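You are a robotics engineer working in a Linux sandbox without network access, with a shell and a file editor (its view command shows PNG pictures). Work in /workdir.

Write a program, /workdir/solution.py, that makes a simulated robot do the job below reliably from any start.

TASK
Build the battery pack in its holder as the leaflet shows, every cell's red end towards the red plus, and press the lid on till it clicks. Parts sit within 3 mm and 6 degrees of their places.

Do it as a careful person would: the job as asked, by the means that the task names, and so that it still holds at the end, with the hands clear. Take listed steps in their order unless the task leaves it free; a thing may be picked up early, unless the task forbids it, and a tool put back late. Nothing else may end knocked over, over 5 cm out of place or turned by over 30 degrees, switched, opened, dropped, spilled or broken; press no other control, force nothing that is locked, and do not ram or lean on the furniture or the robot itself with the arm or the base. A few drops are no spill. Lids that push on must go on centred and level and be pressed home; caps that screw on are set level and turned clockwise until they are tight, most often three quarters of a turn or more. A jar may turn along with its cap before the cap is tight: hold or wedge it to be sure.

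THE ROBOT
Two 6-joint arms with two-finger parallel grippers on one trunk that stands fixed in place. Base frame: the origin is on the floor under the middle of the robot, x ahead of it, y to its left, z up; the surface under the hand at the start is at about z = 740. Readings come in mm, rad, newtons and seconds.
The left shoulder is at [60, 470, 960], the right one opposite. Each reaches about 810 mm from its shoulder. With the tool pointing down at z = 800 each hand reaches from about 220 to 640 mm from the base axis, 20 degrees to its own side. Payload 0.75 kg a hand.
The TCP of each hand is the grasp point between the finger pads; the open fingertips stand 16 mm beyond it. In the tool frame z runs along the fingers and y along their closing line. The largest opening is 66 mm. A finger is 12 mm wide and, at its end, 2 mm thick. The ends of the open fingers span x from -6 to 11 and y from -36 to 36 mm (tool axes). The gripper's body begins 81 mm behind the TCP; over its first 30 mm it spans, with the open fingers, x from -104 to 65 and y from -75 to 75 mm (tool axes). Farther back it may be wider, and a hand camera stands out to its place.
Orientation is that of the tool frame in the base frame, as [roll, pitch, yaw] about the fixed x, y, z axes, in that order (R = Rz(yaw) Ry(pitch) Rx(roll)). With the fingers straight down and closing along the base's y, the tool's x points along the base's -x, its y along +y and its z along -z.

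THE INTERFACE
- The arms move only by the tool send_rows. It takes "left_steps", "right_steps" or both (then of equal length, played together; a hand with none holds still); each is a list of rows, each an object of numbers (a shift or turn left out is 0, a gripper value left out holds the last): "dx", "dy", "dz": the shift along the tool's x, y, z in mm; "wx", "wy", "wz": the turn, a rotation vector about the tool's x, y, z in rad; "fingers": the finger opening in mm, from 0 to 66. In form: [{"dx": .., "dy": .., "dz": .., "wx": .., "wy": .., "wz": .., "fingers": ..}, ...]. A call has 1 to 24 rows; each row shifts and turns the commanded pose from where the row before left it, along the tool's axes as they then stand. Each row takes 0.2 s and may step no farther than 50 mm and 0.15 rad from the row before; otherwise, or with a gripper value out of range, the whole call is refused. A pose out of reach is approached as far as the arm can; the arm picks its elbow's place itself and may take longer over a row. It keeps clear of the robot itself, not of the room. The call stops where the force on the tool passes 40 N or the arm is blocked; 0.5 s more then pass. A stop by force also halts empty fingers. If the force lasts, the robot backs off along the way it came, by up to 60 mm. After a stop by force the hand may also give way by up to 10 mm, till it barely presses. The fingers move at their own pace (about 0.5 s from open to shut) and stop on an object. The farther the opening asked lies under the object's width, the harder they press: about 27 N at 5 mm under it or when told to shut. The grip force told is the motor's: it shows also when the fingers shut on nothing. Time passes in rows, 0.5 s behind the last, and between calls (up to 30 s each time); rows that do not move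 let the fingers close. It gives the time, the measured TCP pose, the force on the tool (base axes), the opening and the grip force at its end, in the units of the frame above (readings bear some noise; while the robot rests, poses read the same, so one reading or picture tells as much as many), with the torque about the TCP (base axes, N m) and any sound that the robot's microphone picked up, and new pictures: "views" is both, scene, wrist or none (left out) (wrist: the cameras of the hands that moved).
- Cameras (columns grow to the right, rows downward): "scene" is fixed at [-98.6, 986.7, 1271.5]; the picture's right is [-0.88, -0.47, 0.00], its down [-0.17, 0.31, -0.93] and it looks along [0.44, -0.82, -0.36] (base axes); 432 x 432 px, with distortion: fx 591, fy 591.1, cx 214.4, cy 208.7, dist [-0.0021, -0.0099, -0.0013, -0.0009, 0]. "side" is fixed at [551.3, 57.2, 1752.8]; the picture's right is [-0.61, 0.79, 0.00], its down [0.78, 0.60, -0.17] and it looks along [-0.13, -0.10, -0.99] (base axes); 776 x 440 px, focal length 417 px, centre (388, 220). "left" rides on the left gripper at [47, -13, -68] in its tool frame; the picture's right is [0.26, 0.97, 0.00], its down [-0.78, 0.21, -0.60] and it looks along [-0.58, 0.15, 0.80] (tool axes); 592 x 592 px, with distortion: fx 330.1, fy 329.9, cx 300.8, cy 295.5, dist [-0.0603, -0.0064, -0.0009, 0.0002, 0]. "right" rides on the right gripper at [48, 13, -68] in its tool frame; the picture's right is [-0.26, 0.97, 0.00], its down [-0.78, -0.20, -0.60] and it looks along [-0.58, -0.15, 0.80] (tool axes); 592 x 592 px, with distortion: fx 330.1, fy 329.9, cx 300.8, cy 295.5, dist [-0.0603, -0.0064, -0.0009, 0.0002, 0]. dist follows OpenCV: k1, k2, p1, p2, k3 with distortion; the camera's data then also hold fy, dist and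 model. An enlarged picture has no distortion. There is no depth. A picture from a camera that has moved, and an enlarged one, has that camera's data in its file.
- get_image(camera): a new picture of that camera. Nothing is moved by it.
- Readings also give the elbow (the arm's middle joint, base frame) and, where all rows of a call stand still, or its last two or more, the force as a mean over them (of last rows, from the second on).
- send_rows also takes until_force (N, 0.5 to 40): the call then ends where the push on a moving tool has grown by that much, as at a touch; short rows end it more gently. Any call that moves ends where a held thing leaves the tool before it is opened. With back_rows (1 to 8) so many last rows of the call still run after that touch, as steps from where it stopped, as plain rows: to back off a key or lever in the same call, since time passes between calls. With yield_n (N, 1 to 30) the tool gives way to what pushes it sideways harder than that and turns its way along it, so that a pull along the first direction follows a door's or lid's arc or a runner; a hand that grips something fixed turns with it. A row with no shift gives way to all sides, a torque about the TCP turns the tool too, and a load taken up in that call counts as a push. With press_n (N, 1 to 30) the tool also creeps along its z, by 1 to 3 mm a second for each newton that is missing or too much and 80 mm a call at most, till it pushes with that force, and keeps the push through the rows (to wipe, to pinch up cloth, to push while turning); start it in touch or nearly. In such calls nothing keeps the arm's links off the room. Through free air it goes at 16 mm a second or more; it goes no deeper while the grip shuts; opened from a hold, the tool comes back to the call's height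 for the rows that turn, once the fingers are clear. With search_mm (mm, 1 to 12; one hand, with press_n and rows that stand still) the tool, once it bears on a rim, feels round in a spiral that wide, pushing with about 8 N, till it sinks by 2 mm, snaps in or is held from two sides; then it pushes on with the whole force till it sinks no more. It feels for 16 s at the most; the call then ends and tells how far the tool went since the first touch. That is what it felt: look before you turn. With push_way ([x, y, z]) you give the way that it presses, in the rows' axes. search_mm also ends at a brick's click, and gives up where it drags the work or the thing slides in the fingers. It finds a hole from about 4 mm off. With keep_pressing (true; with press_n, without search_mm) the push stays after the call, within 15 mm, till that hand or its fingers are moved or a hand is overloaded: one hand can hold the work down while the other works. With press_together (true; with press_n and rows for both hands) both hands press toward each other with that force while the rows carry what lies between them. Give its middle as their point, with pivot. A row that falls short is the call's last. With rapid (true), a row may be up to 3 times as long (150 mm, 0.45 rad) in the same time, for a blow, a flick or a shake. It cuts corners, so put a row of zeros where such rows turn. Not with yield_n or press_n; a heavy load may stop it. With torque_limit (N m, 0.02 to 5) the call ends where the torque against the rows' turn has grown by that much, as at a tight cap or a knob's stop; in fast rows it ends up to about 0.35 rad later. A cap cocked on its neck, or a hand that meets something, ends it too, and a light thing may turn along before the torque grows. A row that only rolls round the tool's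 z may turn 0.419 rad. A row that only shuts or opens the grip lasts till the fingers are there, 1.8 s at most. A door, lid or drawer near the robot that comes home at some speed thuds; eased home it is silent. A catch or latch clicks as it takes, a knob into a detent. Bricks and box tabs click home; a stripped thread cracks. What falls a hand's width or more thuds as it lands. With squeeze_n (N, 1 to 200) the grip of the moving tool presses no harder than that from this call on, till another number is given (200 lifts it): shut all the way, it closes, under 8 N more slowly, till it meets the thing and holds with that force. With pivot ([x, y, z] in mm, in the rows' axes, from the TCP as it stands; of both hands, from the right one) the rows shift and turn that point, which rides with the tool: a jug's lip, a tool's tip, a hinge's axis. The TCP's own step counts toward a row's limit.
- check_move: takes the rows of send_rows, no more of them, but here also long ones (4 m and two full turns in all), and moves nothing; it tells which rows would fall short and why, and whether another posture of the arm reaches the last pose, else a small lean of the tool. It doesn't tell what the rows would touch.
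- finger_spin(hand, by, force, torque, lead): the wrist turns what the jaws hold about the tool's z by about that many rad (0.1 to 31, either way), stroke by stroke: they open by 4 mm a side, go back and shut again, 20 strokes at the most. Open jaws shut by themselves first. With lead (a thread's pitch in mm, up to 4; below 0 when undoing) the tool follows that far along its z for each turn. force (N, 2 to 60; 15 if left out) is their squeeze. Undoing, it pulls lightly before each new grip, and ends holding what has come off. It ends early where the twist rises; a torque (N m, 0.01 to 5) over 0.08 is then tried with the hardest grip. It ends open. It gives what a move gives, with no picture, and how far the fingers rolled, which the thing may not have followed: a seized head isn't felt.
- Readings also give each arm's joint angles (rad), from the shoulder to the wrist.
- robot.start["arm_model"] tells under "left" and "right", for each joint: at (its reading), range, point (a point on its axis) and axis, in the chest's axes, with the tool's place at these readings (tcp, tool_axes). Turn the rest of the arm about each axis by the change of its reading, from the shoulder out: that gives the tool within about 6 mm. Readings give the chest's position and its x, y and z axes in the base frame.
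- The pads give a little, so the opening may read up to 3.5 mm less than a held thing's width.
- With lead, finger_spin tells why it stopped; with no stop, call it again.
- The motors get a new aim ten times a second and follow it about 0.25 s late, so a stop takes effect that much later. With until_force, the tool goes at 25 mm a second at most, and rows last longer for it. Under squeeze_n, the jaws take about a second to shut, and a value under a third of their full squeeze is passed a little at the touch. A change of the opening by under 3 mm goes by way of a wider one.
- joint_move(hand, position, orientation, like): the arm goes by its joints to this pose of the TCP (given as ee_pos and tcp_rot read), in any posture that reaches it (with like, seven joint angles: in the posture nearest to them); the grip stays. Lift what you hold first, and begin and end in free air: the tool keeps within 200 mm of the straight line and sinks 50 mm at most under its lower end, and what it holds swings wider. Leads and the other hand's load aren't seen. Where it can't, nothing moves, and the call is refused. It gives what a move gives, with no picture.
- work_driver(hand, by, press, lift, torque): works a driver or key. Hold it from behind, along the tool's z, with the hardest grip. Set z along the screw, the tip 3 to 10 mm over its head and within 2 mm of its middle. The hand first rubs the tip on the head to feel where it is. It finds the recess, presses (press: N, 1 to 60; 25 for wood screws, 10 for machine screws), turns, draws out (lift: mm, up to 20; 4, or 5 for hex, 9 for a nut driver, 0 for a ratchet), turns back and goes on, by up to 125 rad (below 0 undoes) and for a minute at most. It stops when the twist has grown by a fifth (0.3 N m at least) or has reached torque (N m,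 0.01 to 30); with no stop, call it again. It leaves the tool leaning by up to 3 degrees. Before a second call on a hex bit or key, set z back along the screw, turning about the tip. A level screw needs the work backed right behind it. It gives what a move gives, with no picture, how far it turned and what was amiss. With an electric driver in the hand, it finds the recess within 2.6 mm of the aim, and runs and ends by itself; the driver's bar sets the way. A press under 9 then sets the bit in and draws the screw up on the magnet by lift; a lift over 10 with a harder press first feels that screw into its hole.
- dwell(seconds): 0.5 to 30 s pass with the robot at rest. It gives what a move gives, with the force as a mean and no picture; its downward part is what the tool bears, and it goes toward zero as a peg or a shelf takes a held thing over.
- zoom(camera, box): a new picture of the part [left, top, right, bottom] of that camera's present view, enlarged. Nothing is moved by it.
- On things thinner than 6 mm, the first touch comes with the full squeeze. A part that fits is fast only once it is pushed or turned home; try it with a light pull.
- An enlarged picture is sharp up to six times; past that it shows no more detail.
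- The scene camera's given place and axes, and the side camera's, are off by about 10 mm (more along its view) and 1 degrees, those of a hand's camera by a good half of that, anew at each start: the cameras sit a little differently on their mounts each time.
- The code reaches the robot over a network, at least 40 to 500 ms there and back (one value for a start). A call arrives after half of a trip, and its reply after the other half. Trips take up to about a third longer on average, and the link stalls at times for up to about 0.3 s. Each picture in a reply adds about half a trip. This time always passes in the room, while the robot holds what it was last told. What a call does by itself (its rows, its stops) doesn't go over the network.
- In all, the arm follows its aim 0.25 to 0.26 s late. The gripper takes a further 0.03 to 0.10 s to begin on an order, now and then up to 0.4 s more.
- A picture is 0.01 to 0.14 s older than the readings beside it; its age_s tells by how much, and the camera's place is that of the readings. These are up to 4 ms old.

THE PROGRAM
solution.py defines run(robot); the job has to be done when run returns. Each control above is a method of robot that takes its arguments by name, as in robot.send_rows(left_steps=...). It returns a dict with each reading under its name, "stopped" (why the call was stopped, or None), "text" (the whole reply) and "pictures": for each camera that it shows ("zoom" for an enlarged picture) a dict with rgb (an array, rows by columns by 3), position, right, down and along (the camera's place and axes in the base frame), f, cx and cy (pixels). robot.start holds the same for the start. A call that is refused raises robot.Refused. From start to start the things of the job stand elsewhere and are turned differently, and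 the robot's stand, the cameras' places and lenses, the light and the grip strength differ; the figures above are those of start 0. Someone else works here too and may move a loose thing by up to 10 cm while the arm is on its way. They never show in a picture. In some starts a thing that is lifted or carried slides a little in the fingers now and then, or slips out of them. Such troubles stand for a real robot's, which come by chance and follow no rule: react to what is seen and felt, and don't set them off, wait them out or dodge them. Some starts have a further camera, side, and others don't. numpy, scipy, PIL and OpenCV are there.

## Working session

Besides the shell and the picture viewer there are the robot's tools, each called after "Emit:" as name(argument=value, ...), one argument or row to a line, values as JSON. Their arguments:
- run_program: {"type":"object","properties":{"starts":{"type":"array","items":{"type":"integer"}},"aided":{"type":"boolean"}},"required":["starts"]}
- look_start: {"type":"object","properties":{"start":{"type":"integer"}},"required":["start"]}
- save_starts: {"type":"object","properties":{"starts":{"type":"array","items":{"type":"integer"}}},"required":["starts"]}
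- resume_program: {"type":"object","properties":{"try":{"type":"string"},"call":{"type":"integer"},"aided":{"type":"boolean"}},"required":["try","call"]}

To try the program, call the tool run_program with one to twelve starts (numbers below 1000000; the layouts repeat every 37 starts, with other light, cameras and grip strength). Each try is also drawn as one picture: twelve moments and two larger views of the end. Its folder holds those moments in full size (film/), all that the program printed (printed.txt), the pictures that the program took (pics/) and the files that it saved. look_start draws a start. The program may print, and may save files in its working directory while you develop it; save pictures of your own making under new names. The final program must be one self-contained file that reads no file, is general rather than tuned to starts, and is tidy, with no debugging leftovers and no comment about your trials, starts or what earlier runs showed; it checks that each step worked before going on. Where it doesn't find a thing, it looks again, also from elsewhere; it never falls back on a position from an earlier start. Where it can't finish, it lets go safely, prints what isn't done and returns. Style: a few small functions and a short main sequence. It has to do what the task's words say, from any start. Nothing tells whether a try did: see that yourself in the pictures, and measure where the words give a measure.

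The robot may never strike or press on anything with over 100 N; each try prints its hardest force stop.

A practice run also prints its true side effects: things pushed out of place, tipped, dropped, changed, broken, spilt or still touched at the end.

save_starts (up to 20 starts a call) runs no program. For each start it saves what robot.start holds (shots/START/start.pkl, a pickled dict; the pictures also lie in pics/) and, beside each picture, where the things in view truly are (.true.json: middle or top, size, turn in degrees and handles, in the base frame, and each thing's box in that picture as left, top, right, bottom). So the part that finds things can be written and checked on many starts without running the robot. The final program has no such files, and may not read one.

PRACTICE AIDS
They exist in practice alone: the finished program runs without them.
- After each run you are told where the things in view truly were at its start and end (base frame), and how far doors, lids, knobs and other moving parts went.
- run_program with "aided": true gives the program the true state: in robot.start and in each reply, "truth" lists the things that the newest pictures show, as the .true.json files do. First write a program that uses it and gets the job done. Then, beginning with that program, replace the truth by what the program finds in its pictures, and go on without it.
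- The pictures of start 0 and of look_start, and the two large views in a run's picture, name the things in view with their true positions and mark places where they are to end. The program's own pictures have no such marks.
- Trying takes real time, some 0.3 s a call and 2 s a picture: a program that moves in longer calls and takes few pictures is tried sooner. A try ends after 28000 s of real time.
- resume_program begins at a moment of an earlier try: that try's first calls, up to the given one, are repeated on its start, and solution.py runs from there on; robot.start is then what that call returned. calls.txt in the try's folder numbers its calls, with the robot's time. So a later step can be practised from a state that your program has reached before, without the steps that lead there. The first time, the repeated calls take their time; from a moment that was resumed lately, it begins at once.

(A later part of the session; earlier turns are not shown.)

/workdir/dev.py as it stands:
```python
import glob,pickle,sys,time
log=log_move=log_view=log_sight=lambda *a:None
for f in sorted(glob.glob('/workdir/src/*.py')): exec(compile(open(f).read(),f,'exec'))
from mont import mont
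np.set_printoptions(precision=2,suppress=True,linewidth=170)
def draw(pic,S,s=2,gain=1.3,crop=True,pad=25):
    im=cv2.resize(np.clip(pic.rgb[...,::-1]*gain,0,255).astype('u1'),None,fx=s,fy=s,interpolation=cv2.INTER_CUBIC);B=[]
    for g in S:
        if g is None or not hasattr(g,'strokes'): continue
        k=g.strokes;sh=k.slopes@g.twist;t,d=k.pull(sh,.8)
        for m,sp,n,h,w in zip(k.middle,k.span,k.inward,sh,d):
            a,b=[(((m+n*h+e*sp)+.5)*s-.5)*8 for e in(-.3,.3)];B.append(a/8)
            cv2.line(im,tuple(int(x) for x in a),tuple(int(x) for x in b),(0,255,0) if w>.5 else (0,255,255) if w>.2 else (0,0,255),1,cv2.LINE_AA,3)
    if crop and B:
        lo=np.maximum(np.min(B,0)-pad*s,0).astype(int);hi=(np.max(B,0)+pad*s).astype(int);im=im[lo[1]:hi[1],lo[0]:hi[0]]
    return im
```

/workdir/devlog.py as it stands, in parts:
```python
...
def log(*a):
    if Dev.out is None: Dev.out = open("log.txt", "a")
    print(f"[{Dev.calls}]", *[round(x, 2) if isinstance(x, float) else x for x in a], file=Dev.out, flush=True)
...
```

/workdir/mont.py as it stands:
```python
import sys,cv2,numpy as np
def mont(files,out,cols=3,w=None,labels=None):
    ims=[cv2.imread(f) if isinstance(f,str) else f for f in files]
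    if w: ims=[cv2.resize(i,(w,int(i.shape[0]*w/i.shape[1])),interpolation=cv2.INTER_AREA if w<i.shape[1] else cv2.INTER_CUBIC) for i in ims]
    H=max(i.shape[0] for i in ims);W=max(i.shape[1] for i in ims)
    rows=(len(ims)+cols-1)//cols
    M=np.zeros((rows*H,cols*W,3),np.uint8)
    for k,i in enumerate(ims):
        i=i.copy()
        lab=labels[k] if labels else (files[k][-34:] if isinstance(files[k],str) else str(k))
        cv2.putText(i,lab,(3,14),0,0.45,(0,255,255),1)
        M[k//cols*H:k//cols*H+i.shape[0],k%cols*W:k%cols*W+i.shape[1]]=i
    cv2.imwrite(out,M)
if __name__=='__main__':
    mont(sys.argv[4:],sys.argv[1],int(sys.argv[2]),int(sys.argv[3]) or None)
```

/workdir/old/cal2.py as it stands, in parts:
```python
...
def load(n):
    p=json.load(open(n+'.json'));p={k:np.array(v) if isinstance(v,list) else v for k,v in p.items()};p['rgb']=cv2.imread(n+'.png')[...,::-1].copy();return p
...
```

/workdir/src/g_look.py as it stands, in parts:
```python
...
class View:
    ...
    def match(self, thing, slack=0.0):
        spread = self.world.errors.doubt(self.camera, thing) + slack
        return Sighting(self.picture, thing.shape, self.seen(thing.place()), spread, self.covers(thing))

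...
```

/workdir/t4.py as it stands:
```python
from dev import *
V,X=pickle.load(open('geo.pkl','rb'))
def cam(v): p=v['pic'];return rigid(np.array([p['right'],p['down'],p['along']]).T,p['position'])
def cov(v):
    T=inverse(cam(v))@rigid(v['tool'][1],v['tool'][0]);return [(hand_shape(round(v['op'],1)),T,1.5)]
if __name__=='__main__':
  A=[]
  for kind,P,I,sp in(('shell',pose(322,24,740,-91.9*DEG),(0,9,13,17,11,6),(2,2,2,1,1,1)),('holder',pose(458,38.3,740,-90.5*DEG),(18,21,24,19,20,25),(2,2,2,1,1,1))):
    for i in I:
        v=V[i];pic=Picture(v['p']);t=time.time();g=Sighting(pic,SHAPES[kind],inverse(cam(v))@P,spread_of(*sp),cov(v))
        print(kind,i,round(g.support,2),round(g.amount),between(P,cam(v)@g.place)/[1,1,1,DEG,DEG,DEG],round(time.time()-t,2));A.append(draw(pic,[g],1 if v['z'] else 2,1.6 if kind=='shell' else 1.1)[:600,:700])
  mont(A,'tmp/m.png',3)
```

```bash
cd /workdir; ls runs | tail -8; ls runs/013_start18 | head -30; tail -30 runs/013_start18/log.txt | cut -c1-170; python - <<'E'
import pickle
L=pickle.load(open('lay.pkl','rb'))
print(type(L)); 
x=L[18]
print(x if not isinstance(x,(list,dict)) else (x if len(str(x))<3500 else str(x)[:3500]))
E
```

```text
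012_start0
012_start18
012_start33
012_start6
013_start11
013_start18
013_start33
013_start6
calls.txt
ck53.pkl
ck78.pkl
film
film.png
log.txt
pics
printed.txt
sights.pkl
solution.py
v10.pkl
v10.png
v102.pkl
v102.png
v105.pkl
v105.png
v109.pkl
v109.png
v112.pkl
v112.png
v115.pkl
v115.png
v118.pkl
v118.png
v12.pkl
v12.png
v122.pkl
v122.png
v126.pkl
v126.png
[135]   NOT cell 0.00/0 way 9.0 (467.5 -115.3 755.2 | -0.0 0.1 -89.8) [ 0.  0. -0.  0.  0.  0.]
[135]   NOT cell 0.00/0 way 9.0 (467.7 -199.0 755.2 | 0.0 0.2 90.1) [-0. -0. -0. -0.  0.  0.]
[135]   NOT cell 0.00/0 way 9.0 (505.7 -199.3 755.2 | 0.0 0.0 -89.9) [ 0.  0. -0.  0. -0. -0.]
[135]   NOT cell 0.00/0 way 9.0 (505.5 -115.2 755.4 | 0.0 0.1 -89.8) [ 0.  0. -0. -0.  0. -0.]
[135]   NOT cell 0.00/0 way 9.0 (543.6 -199.1 755.5 | 0.0 0.1 -89.8) [ 0.  0. -0. -0.  0.  0.]
[135]   NOT cell 0.00/0 way 9.0 (581.5 -199.0 755.4 | -0.1 0.2 -89.7) [ 0.  0. -0.  0. -0.  0.]
[135]   NOT cell 0.00/0 way 9.0 (543.3 -114.8 755.4 | -0.0 0.1 89.9) [-0. -0. -0.  0. -0.  0.]
[135]   NOT cell 0.00/0 way 9.0 (581.3 -114.7 755.4 | 0.0 0.1 90.2) [-0. -0. -0.  0.  0. -0.]
[135]   NOT cell 0.00/0 way 9.0 (618.9 -115.0 755.7 | 0.0 0.2 -89.9) [ 0.  0. -0. -0. -0. -0.]
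[135] left offset [ -7.  -3.  -2.  21. -18.  43.] sd [0.8 1.1 1.4 0.7 0.6 1.3] mount [-4.56  7.4  -9.66 -0.15 -0.24 -0.23] sd [0.09 0.07 0.07 0.03 0.04 0.03]
[135] right offset [  9.  -4.   8. -36. -23.  28.] sd [0.6 1.4 2.1 0.8 0.9 1.6] mount [-4.34 -1.93 -2.58  0.18 -0.27 -0.03] sd [0.11 0.08 0.08 0.04 0.05 0.03]
[135] holder True False (509.1 88.7 739.7 | 0.0 0.0 -90.1) 
[135] shell True False (363.5 106.5 740.1 | -0.4 0.1 -82.7) 
[135] lid True False (715.5 422.2 743.8 | -1.2 -0.0 -101.3) 
[135] board True False (525.6 359.5 755.9 | -0.0 0.1 82.5) 
[135] connector True False (325.4 334.0 749.2 | -0.1 -0.2 12.8) 
[135] cutout True False (375.2 379.3 748.9 | 0.0 0.1 91.9) 
[135] plate True False (390.2 59.2 753.3 | -0.0 0.0 97.2) 
[135] plate True False (342.7 98.2 754.5 | 0.0 -0.1 97.2) 
[135] plate True False (354.6 167.4 754.4 | 0.0 -0.1 97.5) 
[135] plate True False (351.1 32.2 754.3 | 0.0 0.1 97.3) 
[135] cell True False (467.5 -115.3 755.2 | -0.0 0.1 -89.8) 
[135] cell True False (467.7 -199.0 755.2 | 0.0 0.2 90.1) 
[135] cell True False (505.7 -199.3 755.2 | 0.0 0.0 -89.9) 
[135] cell True False (505.5 -115.2 755.4 | 0.0 0.1 -89.8) 
[135] cell True False (543.6 -199.1 755.5 | 0.0 0.1 -89.8) 
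[135] cell True False (581.5 -199.0 755.4 | -0.1 0.2 -89.7) 
[135] cell True False (543.3 -114.8 755.4 | -0.0 0.1 89.9) 
[135] cell True False (581.3 -114.7 755.4 | 0.0 0.1 90.2) 
[135] cell True False (618.9 -115.0 755.7 | 0.0 0.2 -89.9) 
<class 'dict'>
{'holder': (np.int64(573), np.int64(-101)), 'lid': (712.6578674316406, 423.63621520996094, 79.0771951675415), 'things': [{'name': 'grey pack shell', 'centre': [363.0, 108.0, 746.0], 'size': [216.0, 98.0, 13.0], 'yaw': -83.0, 'tilt': 0, 'foot_top_z': [740.0, 753.0], 'box': [377, 164, 439, 236]}, {'name': 'nickel contact plate', 'centre': [474.0, 427.0, 755.0], 'size': [3.0, 62.0, 18.0], 'yaw': -97.0, 'tilt': 0, 'foot_top_z': [746.0, 764.0], 'box': [458, 307, 478, 322]}, {'name': 'nickel contact plate', 'centre': [469.0, 388.0, 755.0], 'size': [3.0, 62.0, 18.0], 'yaw': -97.0, 'tilt': 0, 'foot_top_z': [746.0, 764.0], 'box': [449, 294, 469, 309]}, {'name': 'nickel contact plate', 'centre': [464.0, 348.0, 755.0], 'size': [3.0, 62.0, 18.0], 'yaw': -97.0, 'tilt': 0, 'foot_top_z': [746.0, 764.0]}, {'name': 'nickel contact plate', 'centre': [459.0, 308.0, 755.0], 'size': [3.0, 62.0, 18.0], 'yaw': -97.0, 'tilt': 0, 'foot_top_z': [746.0, 764.0]}, {'name': 'green guard board', 'centre': [521.0, 361.0, 755.0], 'size': [110.0, 3.0, 18.0], 'yaw': -97.0, 'tilt': 0, 'foot_top_z': [746.0, 764.0], 'box': [425, 290, 451, 325]}, {'name': 'blue pack connector', 'centre': [322.0, 334.0, 749.0], 'size': [30.0, 18.0, 18.0], 'yaw': 13.0, 'tilt': 0, 'foot_top_z': [740.0, 758.0], 'box': [477, 243, 490, 256]}, {'name': 'white thermal cutout', 'centre': [371.0, 380.0, 748.0], 'size': [20.0, 10.0, 17.0], 'yaw': -88.0, 'tilt': 0, 'foot_top_z': [740.0, 757.0], 'box': [478, 270, 487, 279]}, {'name': 'lithium cell', 'centre': [464.0, -114.0, 755.0], 'size':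 [65.0, 18.0, 18.0], 'yaw': -90.0, 'tilt': 9, 'foot_top_z': [745.0, 766.0], 'box': [327, 156, 347, 176]}, {'name': 'lithium cell', 'centre': [464.0, -198.0, 755.0], 'size': [65.0, 18.0, 18.0], 'yaw': 90.0, 'tilt': 9, 'foot_top_z': [745.0, 766.0], 'box': [308, 136, 328, 156]}, {'name': 'lithium cell', 'centre': [502.0, -114.0, 755.0], 'size': [65.0, 18.0, 18.0], 'yaw': -90.0, 'tilt': 9, 'foot_top_z': [745.0, 766.0], 'box': [317, 165, 337, 185]}, {'name': 'lithium cell', 'centre': [502.0, -198.0, 755.0], 'size': [65.0, 18.0, 18.0], 'yaw': -90.0, 'tilt': 9, 'foot_top_z': [745.0, 766.0], 'box': [298, 144, 318, 164]}, {'name': 'lithium cell', 'centre': [540.0, -113.0, 755.0], 'size': [65.0, 18.0, 18.0], 'yaw': 90.0, 'tilt': 9, 'foot_top_z': [745.0, 766.0], 'box': [307, 173, 326, 194]}, {'name': 'lithium cell', 'centre': [540.0, -197.0, 755.0], 'size': [65.0, 18.0, 18.0], 'yaw': -90.0, 'tilt': 9, 'foot_top_z': [745.0, 766.0], 'box': [288, 152, 307, 173]}, {'name': 'lithium cell', 'centre': [578.0, -113.0, 755.0], 'size': [65.0, 18.0, 18.0], 'yaw': 90.0, 'tilt': 9, 'foot_top_z': [745.0, 766.0], 'box': [296, 182, 316, 203]}, {'name': 'lithium cell', 'centre': [578.0, -197.0, 755.0], 'size': [65.0, 18.0, 18.0], 'yaw': -90.0, 'tilt': 9, 'foot_top_z': [745.0, 766.0], 'box': [277, 161, 297, 181]}]}
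```

View /workdir/start0/pics/000_side.png

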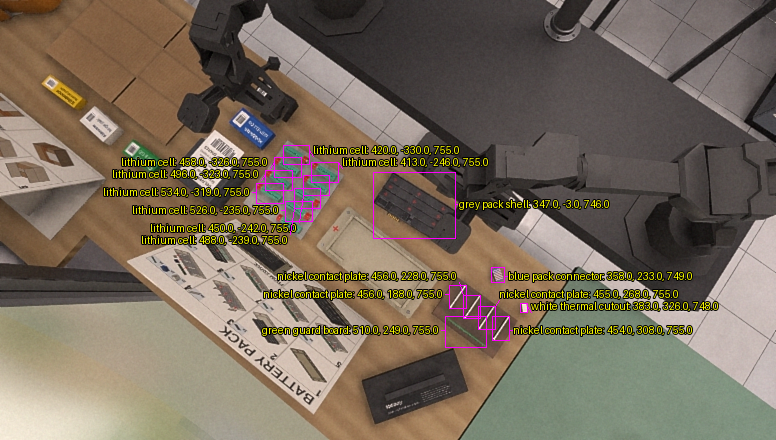

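```bash
cd /workdir && cat > cmp.py <<'E'
import sys,re,pickle,numpy as np
L=pickle.load(open('/workdir/lay.pkl','rb'))
N={'shell':'shell','plate':'plate','board':'board','connector':'connector','cutout':'cutout','cell':'cell'}
for run in sys.argv[1:]:
    k=int(run.split('start')[1])%37;T=L[k]['things'];lines=open(f'/workdir/runs/{run}/log.txt').read().split('\n')
    out=[]
    for l in lines:
        m=re.match(r'\[\d+\] (\w+) (True|False) (True|False) \((\S+) (\S+) (\S+) \| (\S+) (\S+) (\S+)\)',l)
        if m and m[1] in N:
            p=np.array([float(m[i]) for i in (4,5,6)]);c=[t for t in T if m[1] in t['name']]
            t=min(c,key=lambda t:np.linalg.norm(np.array(t['centre'])[:2]-p[:2]));d=p-t['centre']
            out.append(f"{m[1][:4]}{'' if m[2]=='True' else '?'}({d[0]:.0f},{d[1]:.0f})")
    print(run,' '.join(out))
E
python cmp.py 013_start6 013_start11 013_start18 013_start33
python - <<'E'
import pickle,numpy as np
L=pickle.load(open('/workdir/lay.pkl','rb'))
R={}
for k in range(37):
    T=L[k]['things']
    cells=np.array([t['centre'] for t in T if 'cell' in t['name']])
    for t in T:
        R.setdefault(t['name'],[]).append((*t['centre'],t['yaw']))
for n,v in R.items():
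    v=np.array(v);print(n,v.min(0),v.max(0))
for k in range(37):
    T=L[k]['things'];g=lambda s:[t for t in T if s in t['name']]
    f=lambda s:' '.join('%d,%d,%d'%(*t['centre'][:2],t['yaw']) for t in g(s)[:1])
    print(k,'sh',f('shell'),'pl',f('plate'),'bo',f('board'),'co',f('connector'),'cu',f('cutout'),'ce',f('cell'),'lid',np.round(L[k]['lid']) if L[k]['lid'] else None)
E
```

```text
013_start6 shel(-4,2) boar(-4,3) conn(-3,4) cuto(-4,4) plat(-81,-132) plat(-102,-129) plat(-75,-234) plat(-5,3) cell(2,2) cell(2,2) cell(2,3) cell(39,9) cell(1,3) cell(2,3) cell(2,3) cell(2,2) cell(1,4)
013_start11 shel(-4,-3) boar(5,-5) conn(4,-6) cuto(3,-1) plat(-41,-200) plat(3,-4) plat(5,-4) plat(4,-4) cell(-4,-5) cell(-4,-6) cell(-4,-7) cell(33,-5) cell(-5,-8) cell(-6,-5) cell(-6,-7) cell(-6,-7) cell(-6,-8)
013_start18 shel(0,-2) boar(5,-2) conn(3,0) cuto(4,-1) plat(-69,-249) plat(-116,-210) plat(-104,-141) plat(-108,-276) cell(4,-1) cell(4,-1) cell(4,-1) cell(4,-1) cell(4,-2) cell(4,-2) cell(3,-2) cell(3,-2) cell(41,-2)
013_start33 shel(-2,0) boar(3,-2) conn(2,-0) cuto(2,0) plat(2,-1) plat(2,-1) plat(2,-1) plat(4,-2) cell(-0,-2) cell(-0,-1) cell(-0,-2) cell(0,-1) cell(-0,-1) cell(0,-1) cell(0,-1) cell(39,-1) cell(0,-1)
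grey pack shell [ 293. -128.  746. -114.] [418. 145. 746.  89.]
nickel contact plate [ 290.   93.  755. -103.] [549. 427. 755. -71.]
green guard board [ 358.  139.  755. -103.] [598. 367. 755. -71.]
blue pack connector [ 265.  -19.  749. -178.] [659. 427. 749. 177.]
white thermal cutout [ 259.  -27.  748. -180.] [679. 380. 748. 171.]
lithium cell [ 258. -419.  755. -115.] [628. -98. 755. 102.]
0 sh 347,-3,-85 pl 454,308,-89 bo 510,249,-89 co 358,233,56 cu 383,326,-137 ce 413,-246,-85 lid [677. 233. -34.]
1 sh 418,48,78 pl 517,360,-90 bo 572,300,-90 co 449,340,-56 cu 468,191,153 ce 514,-187,-92 lid [849. 324. -89.]
2 sh 405,79,-97 pl 487,361,-84 bo 548,308,-84 co 391,323,59 cu 648,54,107 ce 446,-173,-88 lid [716. 283. -33.]
3 sh 359,-57,-90 pl 409,221,-85 bo 469,166,-85 co 567,266,133 cu 614,-27,27 ce 482,-322,-97 lid [669. 227. -76.]
4 sh 390,61,-90 pl 406,386,-92 bo 458,323,-92 co 659,140,-86 cu 679,221,-46 ce 371,-146,-78 lid [647. 440.  73.]
5 sh 407,34,-112 pl 459,353,-76 bo 526,308,-76 co 634,71,80 cu 391,238,-66 ce 485,-177,-89 lid [729. 412. -42.]
6 sh 357,49,-99 pl 425,365,-81 bo 489,314,-81 co 617,203,62 cu 539,230,-115 ce 446,-181,-82 lid [790. 375.   0.]
7 sh 362,30,-87 pl 481,344,-90 bo 536,284,-90 co 307,243,51 cu 327,183,146 ce 423,-161,-92 lid [694. 324. -90.]
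8 sh 349,145,75 pl 527,413,-100 bo 571,345,-100 co 331,-19,27 cu 333,366,-147 ce 389,-109,-91 lid [739. 361.  13.]
9 sh 302,-63,-85 pl 358,247,-84 bo 419,193,-84 co 496,141,-88 cu 272,285,64 ce 334,-243,-105 lid [685. 238.  35.]
10 sh 304,13,-98 pl 397,302,-96 bo 445,236,-96 co 509,307,-103 cu 300,163,25 ce 353,-204,-95 lid [672. 200.  11.]
11 sh 302,-128,-88 pl 373,249,-97 bo 420,183,-97 co 491,166,169 cu 259,129,84 ce 427,-283,-85 lid [655. 146.  67.]
12 sh 320,77,-88 pl 415,378,-90 bo 470,318,-90 co 308,318,-107 cu 502,204,167 ce 326,-173,-98 lid [639. 324.  64.]
13 sh 361,5,-85 pl 471,296,-90 bo 526,236,-90 co 400,275,127 cu 370,339,-176 ce 369,-186,-115 lid [690. 257. -37.]
14 sh 418,90,-90 pl 530,402,-93 bo 582,339,-93 co 402,294,-168 cu 434,262,-180 ce 432,-98,-107 lid [753. 327. -26.]
15 sh 307,-26,-87 pl 419,270,-97 bo 466,204,-97 co 540,61,27 cu 329,192,74 ce 290,-271,-94 lid [619. 204. -10.]
16 sh 347,-28,82 pl 450,313,-93 bo 502,250,-93 co 333,338,177 cu 586,305,-44 ce 426,-222,-88 lid [703. 214.   1.]
17 sh 318,27,-89 pl 368,335,-71 bo 440,297,-71 co 344,427,-138 cu 296,166,-42 ce 343,-151,-101 lid [633. 348. -24.]
18 sh 363,108,-83 pl 474,427,-97 bo 521,361,-97 co 322,334,13 cu 371,380,-88 ce 464,-114,-90 lid [713. 424.  79.]
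19 sh 301,2,-95 pl 486,292,-90 bo 542,233,-90 co 360,188,-66 cu 306,262,-17 ce 280,-231,-85 lid [691. 230.  87.]
20 sh 365,-108,-96 pl 518,229,-91 bo 571,168,-91 co 420,94,-15 cu 413,54,168 ce 400,-304,-100 lid [742. 208. -68.]
21 sh 322,24,-91 pl 323,349,-89 bo 379,291,-89 co 427,322,-6 cu 282,179,147 ce 390,-170,-97 lid [726. 202. -90.]
22 sh 367,16,-87 pl 478,294,-85 bo 537,238,-85 co 507,362,89 cu 337,235,115 ce 426,-208,-98 lid [689. 232.  60.]
23 sh 293,-109,-89 pl 376,219,-95 bo 425,154,-95 co 268,110,-78 cu 286,40,140 ce 361,-329,-83 lid [659. 245.  25.]
24 sh 301,-97,-90 pl 318,210,-103 bo 358,139,-103 co 477,63,-175 cu 438,67,101 ce 375,-330,-83 lid [662. 122. -20.]
25 sh 350,-46,-91 pl 457,259,-89 bo 513,199,-89 co 381,131,-163 cu 552,199,89 ce 389,-254,-98 lid [713. 153.  51.]
26 sh 303,140,-83 pl 442,321,-84 bo 503,267,-84 co 354,283,-174 cu 434,143,-71 ce 318,-246,-89 lid [653. 171.  -6.]
27 sh 313,-75,89 pl 405,273,-99 bo 450,205,-99 co 532,10,-110 cu 537,175,133 ce 338,-290,-87 lid [657. 200.  65.]
28 sh 298,-102,-89 pl 403,247,-88 bo 461,190,-88 co 283,69,-178 cu 279,158,-124 ce 391,-282,-83 lid [714. 213.  20.]
29 sh 359,22,-99 pl 400,304,-89 bo 455,245,-89 co 378,379,75 cu 322,343,8 ce 356,-225,-87 lid [713. 288.  70.]
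30 sh 317,85,-86 pl 417,360,-90 bo 472,300,-90 co 298,283,-166 cu 355,327,103 ce 269,-197,-85 lid [605. 384.  67.]
31 sh 307,19,71 pl 449,310,-101 bo 492,241,-101 co 579,118,-87 cu 341,326,139 ce 258,-247,-88 lid [670. 264. -90.]
32 sh 364,-95,-90 pl 486,230,-93 bo 538,167,-93 co 381,94,169 cu 341,58,-93 ce 345,-292,-100 lid [705. 165.  77.]
33 sh 409,-61,-114 pl 549,278,-95 bo 598,213,-95 co 440,249,-8 cu 357,99,50 ce 407,-266,-89 lid [723. 186. -89.]
34 sh 348,125,-74 pl 511,420,-83 bo 573,367,-83 co 608,213,60 cu 639,129,-78 ce 340,-146,-85 lid [744. 383. -90.]
35 sh 365,-40,74 pl 401,309,-95 bo 451,244,-95 co 298,229,-19 cu 313,332,171 ce 424,-239,-88 lid [695. 216.  48.]
36 sh 298,10,-93 pl 365,362,-78 bo 431,315,-78 co 265,316,7 cu 270,208,-166 ce 310,-181,-88 lid [554. 366.  73.]
```

```bash
cd /workdir && for r in 013_start33 013_start11 013_start6 013_start18; do echo $r; grep -E "view|(see|NOT) lid" runs/$r/log.txt | tail -16 | cut -c1-130| grep -v "0.00/0"; done
```

```text
013_start33
[112] view left tool (397.0 -6.8 820.5 | -180.0 -29.8 -80.4) open 65.9
[116] view left tool (528.6 212.7 928.9 | 179.7 -14.8 20.6) open 65.9
[116]   see lid 0.86/32 way 9.0 (726.6 185.1 743.7 | -0.5 -0.2 -89.5) [-2.67 -1.66  2.81  0.15 -0.31 -0.04]
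[119] view left tool (560.7 256.9 871.7 | -164.4 -15.0 -144.6) open 65.9
[119]   see lid 0.83/34 way 9.0 (727.6 183.1 740.9 | -0.4 -0.0 -89.5) [ 1.82  0.83 -2.78  0.17  0.21  0.05]
[122] view left tool (504.5 209.7 840.5 | -162.9 -30.4 -28.7) open 65.9
[122]   see lid 0.98/8 way 9.0 (727.9 183.2 740.8 | -0.3 -0.2 -89.5) [ 0.19 -0.06 -0.73  0.02 -0.16 -0.  ]
[126] view left tool (657.3 232.1 887.7 | -163.7 -28.2 -68.6) open 65.9
[126]   see lid 0.92/97 way 9.0 (728.5 183.7 739.6 | -1.2 -0.3 -89.7) [-0.55  0.39 -1.55 -1.02 -0.18 -0.19]
[130] view left tool (669.9 213.0 847.6 | 162.2 -29.4 8.8) open 65.9
[130]   see lid 0.88/108 way 9.0 (728.0 183.9 739.9 | -1.2 -0.6 -89.6) [-0.3   0.15 -0.12 -0.09 -0.18  0.05]
[133] view left tool (669.9 262.3 819.2 | -140.8 -38.0 -106.8) open 65.9
[133]   see lid 0.89/106 way 9.0 (727.3 183.4 741.1 | -1.5 -0.4 -89.6) [ 0.3  -0.56  1.08 -0.28  0.1   0.01]
[137] view left tool (652.5 162.8 817.7 | -159.4 -43.8 -14.8) open 65.9
[137]   see lid 0.81/123 way 9.0 (727.1 183.8 740.7 | -1.4 -0.3 -89.7) [-0.16 -0.67  0.4   0.04  0.03 -0.13]
013_start11
[130] view left tool (254.6 -73.7 828.1 | 161.3 -36.7 -8.3) open 65.9
[133] view left tool (359.5 260.3 839.5 | 174.8 -19.6 -151.8) open 65.9
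[133]   see lid 0.99/3 way 9.0 (686.5 184.9 739.5 | 0.2 -0.3 65.8) [ 0.03  0.79 -1.44 -0.01  0.1   0.06]
[136] view left tool (353.1 74.5 934.8 | -171.7 -17.2 31.5) open 65.9
[138] view left tool (352.4 132.3 825.9 | 164.3 -3.0 8.0) open 65.9
[142] view left tool (565.5 346.7 813.6 | -177.8 -20.6 -36.5) open 65.9
[146] view left tool (588.5 213.0 900.5 | 174.6 -33.7 20.9) open 65.9
[146]   see lid 0.85/97 way 9.0 (687.4 184.9 740.4 | 1.1 -0.1 65.7) [ 0.73 -0.31  0.38  0.98  0.26 -0.11]
[150] view left tool (613.4 222.0 828.3 | -102.8 -18.4 -148.5) open 65.9
[150]   see lid 0.66/127 way 9.0 (682.6 184.7 741.9 | 0.5 0.2 65.8) [-1.94  4.39  1.51 -0.54  0.23  0.11]
[152] view left tool (687.8 338.2 899.3 | -124.9 -11.7 -93.4) open 65.9
[152]   see lid 0.78/35 way 9.0 (687.3 186.5 739.6 | 0.9 0.2 66.1) [ 3.28 -3.35 -2.13  0.37  0.11  0.27]
013_start6
[135] view left tool (340.6 25.3 834.8 | 179.2 -15.8 61.2) open 65.9
[138] view left tool (414.8 204.7 929.8 | -179.4 -15.2 -120.4) open 65.9
[138]   NOT lid 0.29/2 way 9.0 (762.4 354.1 740.9 | -1.0 -0.2 -120.8) [ 0.02  0.09  0.08  0.    0.02 -0.01]
[141] view left tool (364.5 174.4 879.9 | 179.3 -15.5 0.3) open 65.9
[144] view left tool (383.7 232.4 839.8 | -161.5 -29.6 -109.6) open 65.9
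[146] view left tool (676.5 377.7 881.2 | -163.8 -27.8 -47.2) open 65.9
[146]   see lid 0.63/118 way 9.0 (761.5 354.6 741.8 | -1.4 -0.2 -120.8) [-0.01 -1.04  0.92 -0.39 -0.   -0.02]
[150] view left tool (694.3 356.8 850.1 | 162.3 -29.2 28.9) open 65.9
[150]   see lid 0.77/104 way 9.0 (761.8 354.6 743.1 | -1.4 -0.1 -120.8) [-0.01 -0.33  1.76 -0.03  0.19  0.01]
[153] view left tool (693.8 418.4 828.9 | -159.2 -43.4 -75.3) open 65.9
[153]   see lid 0.67/131 way 9.0 (761.4 354.9 744.5 | -1.2 -0.0 -120.8) [-0.16 -0.71  2.58  0.22  0.1  -0.03]
[157] view left tool (688.1 322.9 819.3 | 179.0 -45.6 20.6) open 65.9
[157]   see lid 0.75/121 way 9.0 (762.5 354.3 743.1 | -1.4 0.1 -120.8) [-0.01  0.9   0.62  0.04  0.13 -0.1 ]
013_start18
[112] view left tool (367.8 78.8 832.0 | -164.8 0.6 20.2) open 66.1
[115] view left tool (418.2 159.5 928.6 | -179.4 -15.2 -140.3) open 66.1
[115]   see lid 0.75/52 way 9.0 (715.2 421.2 744.1 | -0.4 0.3 -101.4) [-0.41  0.09  0.8   0.09  0.05  0.02]
[118] view left tool (362.1 152.7 880.1 | 179.9 -15.1 -19.9) open 66.1
[122] view left tool (371.8 168.7 841.6 | 179.7 -14.5 -59.9) open 66.1
[126] view left tool (639.2 399.6 897.5 | -179.7 -28.7 20.4) open 66.1
[126]   see lid 0.86/98 way 9.0 (716.9 422.6 743.1 | -0.8 0.4 -101.3) [-1.98  0.8  -0.3  -0.4   0.19  0.06]
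[130] view left tool (671.7 430.1 859.5 | -164.8 -14.3 -63.6) open 66.1
[130]   see lid 0.79/98 way 9.0 (715.3 421.9 742.8 | -1.2 0.2 -101.4) [ 0.4  -1.5   0.02 -0.49 -0.21  0.01]
[132] view left tool (630.9 474.3 819.8 | -141.0 -37.3 -86.2) open 66.1
[132]   see lid 0.86/103 way 9.0 (714.3 426.3 746.8 | -1.2 0.2 -101.2) [-3.9  -2.84  3.93 -0.24 -0.04  0.13]
[135] view left tool (659.0 442.3 835.6 | -179.6 -29.5 -20.3) open 66.1
[135]   see lid 0.81/129 way 9.0 (715.9 421.9 743.4 | -1.1 -0.1 -101.3) [ 3.52  2.37 -3.08  0.1  -0.28 -0.05]
```

```bash
cd /workdir && python show.py s=1.3 cols=3 gain=1.6 w=560 013_start33 126:lid 133:lid 137:lid 013_start6 153:lid 013_start11 150:lid 013_start18 132:lid && cat gfit.py ba.py
```

```text
from t4 import *
from scipy.optimize import least_squares
def gfit(make,par,P,I,sp,solids,blurs=(3,2,1.3,.8,.8),prior=.7,views=None):
    names=list(par);x=np.array([par[k] for k in names],float);x0=x.copy()
    E=lambda x:np.concatenate([e[:,:2] for e,_ in make(dict(zip(names,x)))])
    views=views or [(Picture(V[i]['p']),inverse(cam(V[i]))@P,cov(V[i])) for i in I]
    X=[v[1] for v in views];Si=np.linalg.inv(spread_of(*sp));n=len(x)
    for blur in blurs:
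        sh=Shape(solids,edges=make(dict(zip(names,x))));E0=E(x);dE=np.array([E(x+e*.01)-E0 for e in np.eye(n)])/.01
        N=n+6*len(X);H=np.zeros((N,N));b=np.zeros(N);H[:n,:n]=np.eye(n)/prior**2*.2;b[:n]=(x0-x)/prior**2*.2;sup=[]
        for j,(pic,Xp,cv) in enumerate(views):
            sl=slice(n+6*j,n+6*j+6);H[sl,sl]+=Si;b[sl]+=Si@between(X[j],Xp)
            k=Strokes(pic,sh,X[j],cv,spread_of(.3*blur,.3*blur,0,0,0,0))
            if not len(k.points): continue
            d=E0[:,1]-E0[:,0];t=(((k.points[:,None]-E0[:,0])*d).sum(-1)/(d*d).sum(-1)).clip(0,1);s=length(k.points[:,None]-E0[:,0]-t[...,None]*d).argmin(1);t=t[np.arange(len(s)),s][:,None]
            J=np.zeros((len(s),N));J[:,:n]=((dE[:,s,0]*(1-t)+dE[:,s,1]*t)*k.slopes[:,:3]).sum(-1).T;J[:,sl]=k.slopes
            z=max(1,pic.focal[0]/length(X[j][:3,3])/2.5);tg,w=k.pull(0*k.size,blur*z**.7);sup.append(w@k.size/k.size.sum());w=w*k.size/z
            H+=J.T@(J*w[:,None]);b+=J.T@(w*tg)
        d=np.linalg.solve(H,b);x+=d[:n]
        for j in range(len(X)): X[j]=X[j]@nudge(d[n+6*j:n+6*j+6])
    sd=np.sqrt(np.diag(np.linalg.inv(H)))[:n]
    print(' '.join(f'{k}={a:.2f}({s:.2f})' for k,a,s in zip(names,x,sd)));print('support',np.array(sup),'mean shift',np.mean([between(v[1],y) for v,y in zip(views,X)],0)/[1,1,1,DEG,DEG,DEG])
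    return dict(zip(names,x)),X
def holder(p):
    top=6
    e=[(np.r_[sides(rectangle(-130,130,-p['W'],p['W'],top),[0,2]),sides(rectangle(-p['L'],p['L'],-53,53,top),[1,3])],'pale'),(sides(cross(p['px'],0,top+p['dz'],p['arm'],p['half'])),'red'),(sides(rectangle(-p['px']-p['half'],-p['px']+p['half'],-p['arm'],p['arm'],top+p['dz'])),'dark')]
    e+=[(sides(ring(x*p['sx'],y*p['sy'],top+p['sz'],p['sr'])),'blue') for x in(-1,1) for y in(-1,1)]
    rims=[(-108,108,-p['vo'],-p['vi']),(-108,25,p['vi'],p['vo']),(67,108,p['vi'],p['vo']),(-p['uo'],-p['ui'],-48,48),(p['ui'],p['uo'],-48,48)]
    return e+[(sides(rectangle(*r,p['rz']),[0,2] if k<3 else[1,3]),'light') for k,r in enumerate(rims)]
def shell(p):
    e=[]
    for x in(-69.3,0,69.3):
        for y in(-22.28,0): e.append((sides(rectangle(x-30,x+30,y-p['rw'],y+p['rw'],p['rz']),[0,2]),'light'))
    e.append((sides(rectangle(-103,103,p['i0'],p['i1'],p['wz']),[0,2]),'light'))
    for s in(-1,1):
        a,b=sorted([s*p['oi'],s*p['oo']]);e.append((sides(rectangle(-103,103,a,b,p['wz']),[0,2]),'light'))
        a,b=sorted([s*p['ei'],s*p['eo']]);e.append((sides(rectangle(a,b,-42,42,p['wz']),[1,3]),'light'))
    for k in'abcdef': e.append((sides(rectangle(p[k]-p['cw'],p[k]+p['cw'],24,42,p['cz']),[1,3]),'light'))
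    for x in(p['k0'],p['k1']):
        e.append((sides(rectangle(x-p['kw'],x+p['kw'],24,p['s0'],p['cz']),[1,2,3]),'light'));e.append((sides(rectangle(x-p['kw'],x+p['kw'],p['s1'],42,p['cz']),[0,1,3]),'light'))
    e+=[(sides(rectangle(76,95,24,p['t0'],p['cz']),[2]),'light'),(sides(rectangle(76,95,p['t1'],42,p['cz']),[0]),'light')]
    e+=[(sides(cross(p['px']+x*p['pu'],y*p['pv']+p['py'],2.6,p['arm'],p['half'])),'red') for x in(-1,0,1) for y in(-1,0,1)]
    e+=[(np.r_[sides(rectangle(-103,103,-p['bw'],p['bw'],p['bz']),[0,2]),sides(rectangle(-p['bl'],p['bl'],-42,42,p['bz']),[1,3])],'dark')]
    return e
if __name__=='__main__':
    gfit(holder,dict(W=62,L=139,px=127.5,dz=.5,arm=8,half=2,sx=128.5,sy=49.8,sz=1.5,sr=3.5,vo=53.2,vi=47.7,uo=115.5,ui=110,rz=12),pose(458,38.3,740,-90.5*DEG),range(18,27),(2,2,2,.4,.3,.3),[block(-137,137,-60,60,0,5.5)],(4,3,3,2,2,1.3,.8,.8,.8))
    gfit(shell,dict(rw=.6,rz=11.5,i0=21.5,i1=23.2,wz=12.5,oi=43.7,oo=45,ei=106.3,eo=107.3,a=-97.6,b=17.2,c=29,d=63.3,e=76.2,f=100.5,cw=.6,cz=10.5,k0=-88.5,k1=7.9,kw=4,s0=30.7,s1=36.2,t0=26.8,t1=40,px=24.1,pu=69.3,pv=22.28,py=-11.14,arm=4.1,half=1.1,bw=45.7,bl=107.8,bz=0),pose(322,24,740,-91.9*DEG),[*range(18),*range(73,78)],(.5,.5,.5,.2,.2,.1),[block(-106,106,-44,44,0,2)]+[block(-104,104,y-1,y+1,0,11) for y in(-44,22,44)]+[block(x-.7,x+.7,-43,43,0,11) for x in(-106.5,106.5)],(2,1.5,1.3,1,.8,.8,.8,.8))
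from dev import *
from show import sights
from scipy.optimize import least_squares
def loadpic(run,n):
    d=pickle.load(open(f'/workdir/runs/{run}/v{n}.pkl','rb'));d['rgb']=cv2.imread(f'/workdir/runs/{run}/v{n}.png')[...,::-1];return d
def shape_of(k,g): return hand_shape(round(g['opening'],1)) if k=='hand' else SHAPES[k]
def refit(run,g,slack=None,place=None):
    pic=Picture(loadpic(run,g['n']));p,sp,cov=g['args']
    cov=[(shape_of(k,g),q.astype(float),m) for k,q,m in cov]
    return pic,Sighting(pic,shape_of(g['kind'],g),p if place is None else place,sp if slack is None else slack,cov)
def collect(run):
    O=[];places=[]
    for g in sights(run):
        if not g['ok']: continue
        pic,s=refit(run,g,spread_of(1,1,1,.5,.5,.5) if g['kind'] in('holder','shell','lid') else spread_of(.3,.3,.3,.2,.2,.2),g['place'])
        k=s.strokes;t,w=k.pull(k.slopes@s.twist,.8);m=w>.3
        d=loadpic(run,g['n']);d.pop('rgb')
        O.append(dict(n=g['n'],arm=g['arm'],kind=g['kind'],read=g['read'],P=k.points[m],px=(k.middle+k.inward*t[:,None])[m],nrm=k.inward[m],w=np.sqrt(w*k.size)[m],d=d,world=g['camera']@s.place@nudge(s.twist),incam=s.place@nudge(s.twist)))
    return O
if __name__=='__main__':
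    pickle.dump({r:collect(r) for r in sys.argv[1:]},open('ba.pkl','wb'))
```

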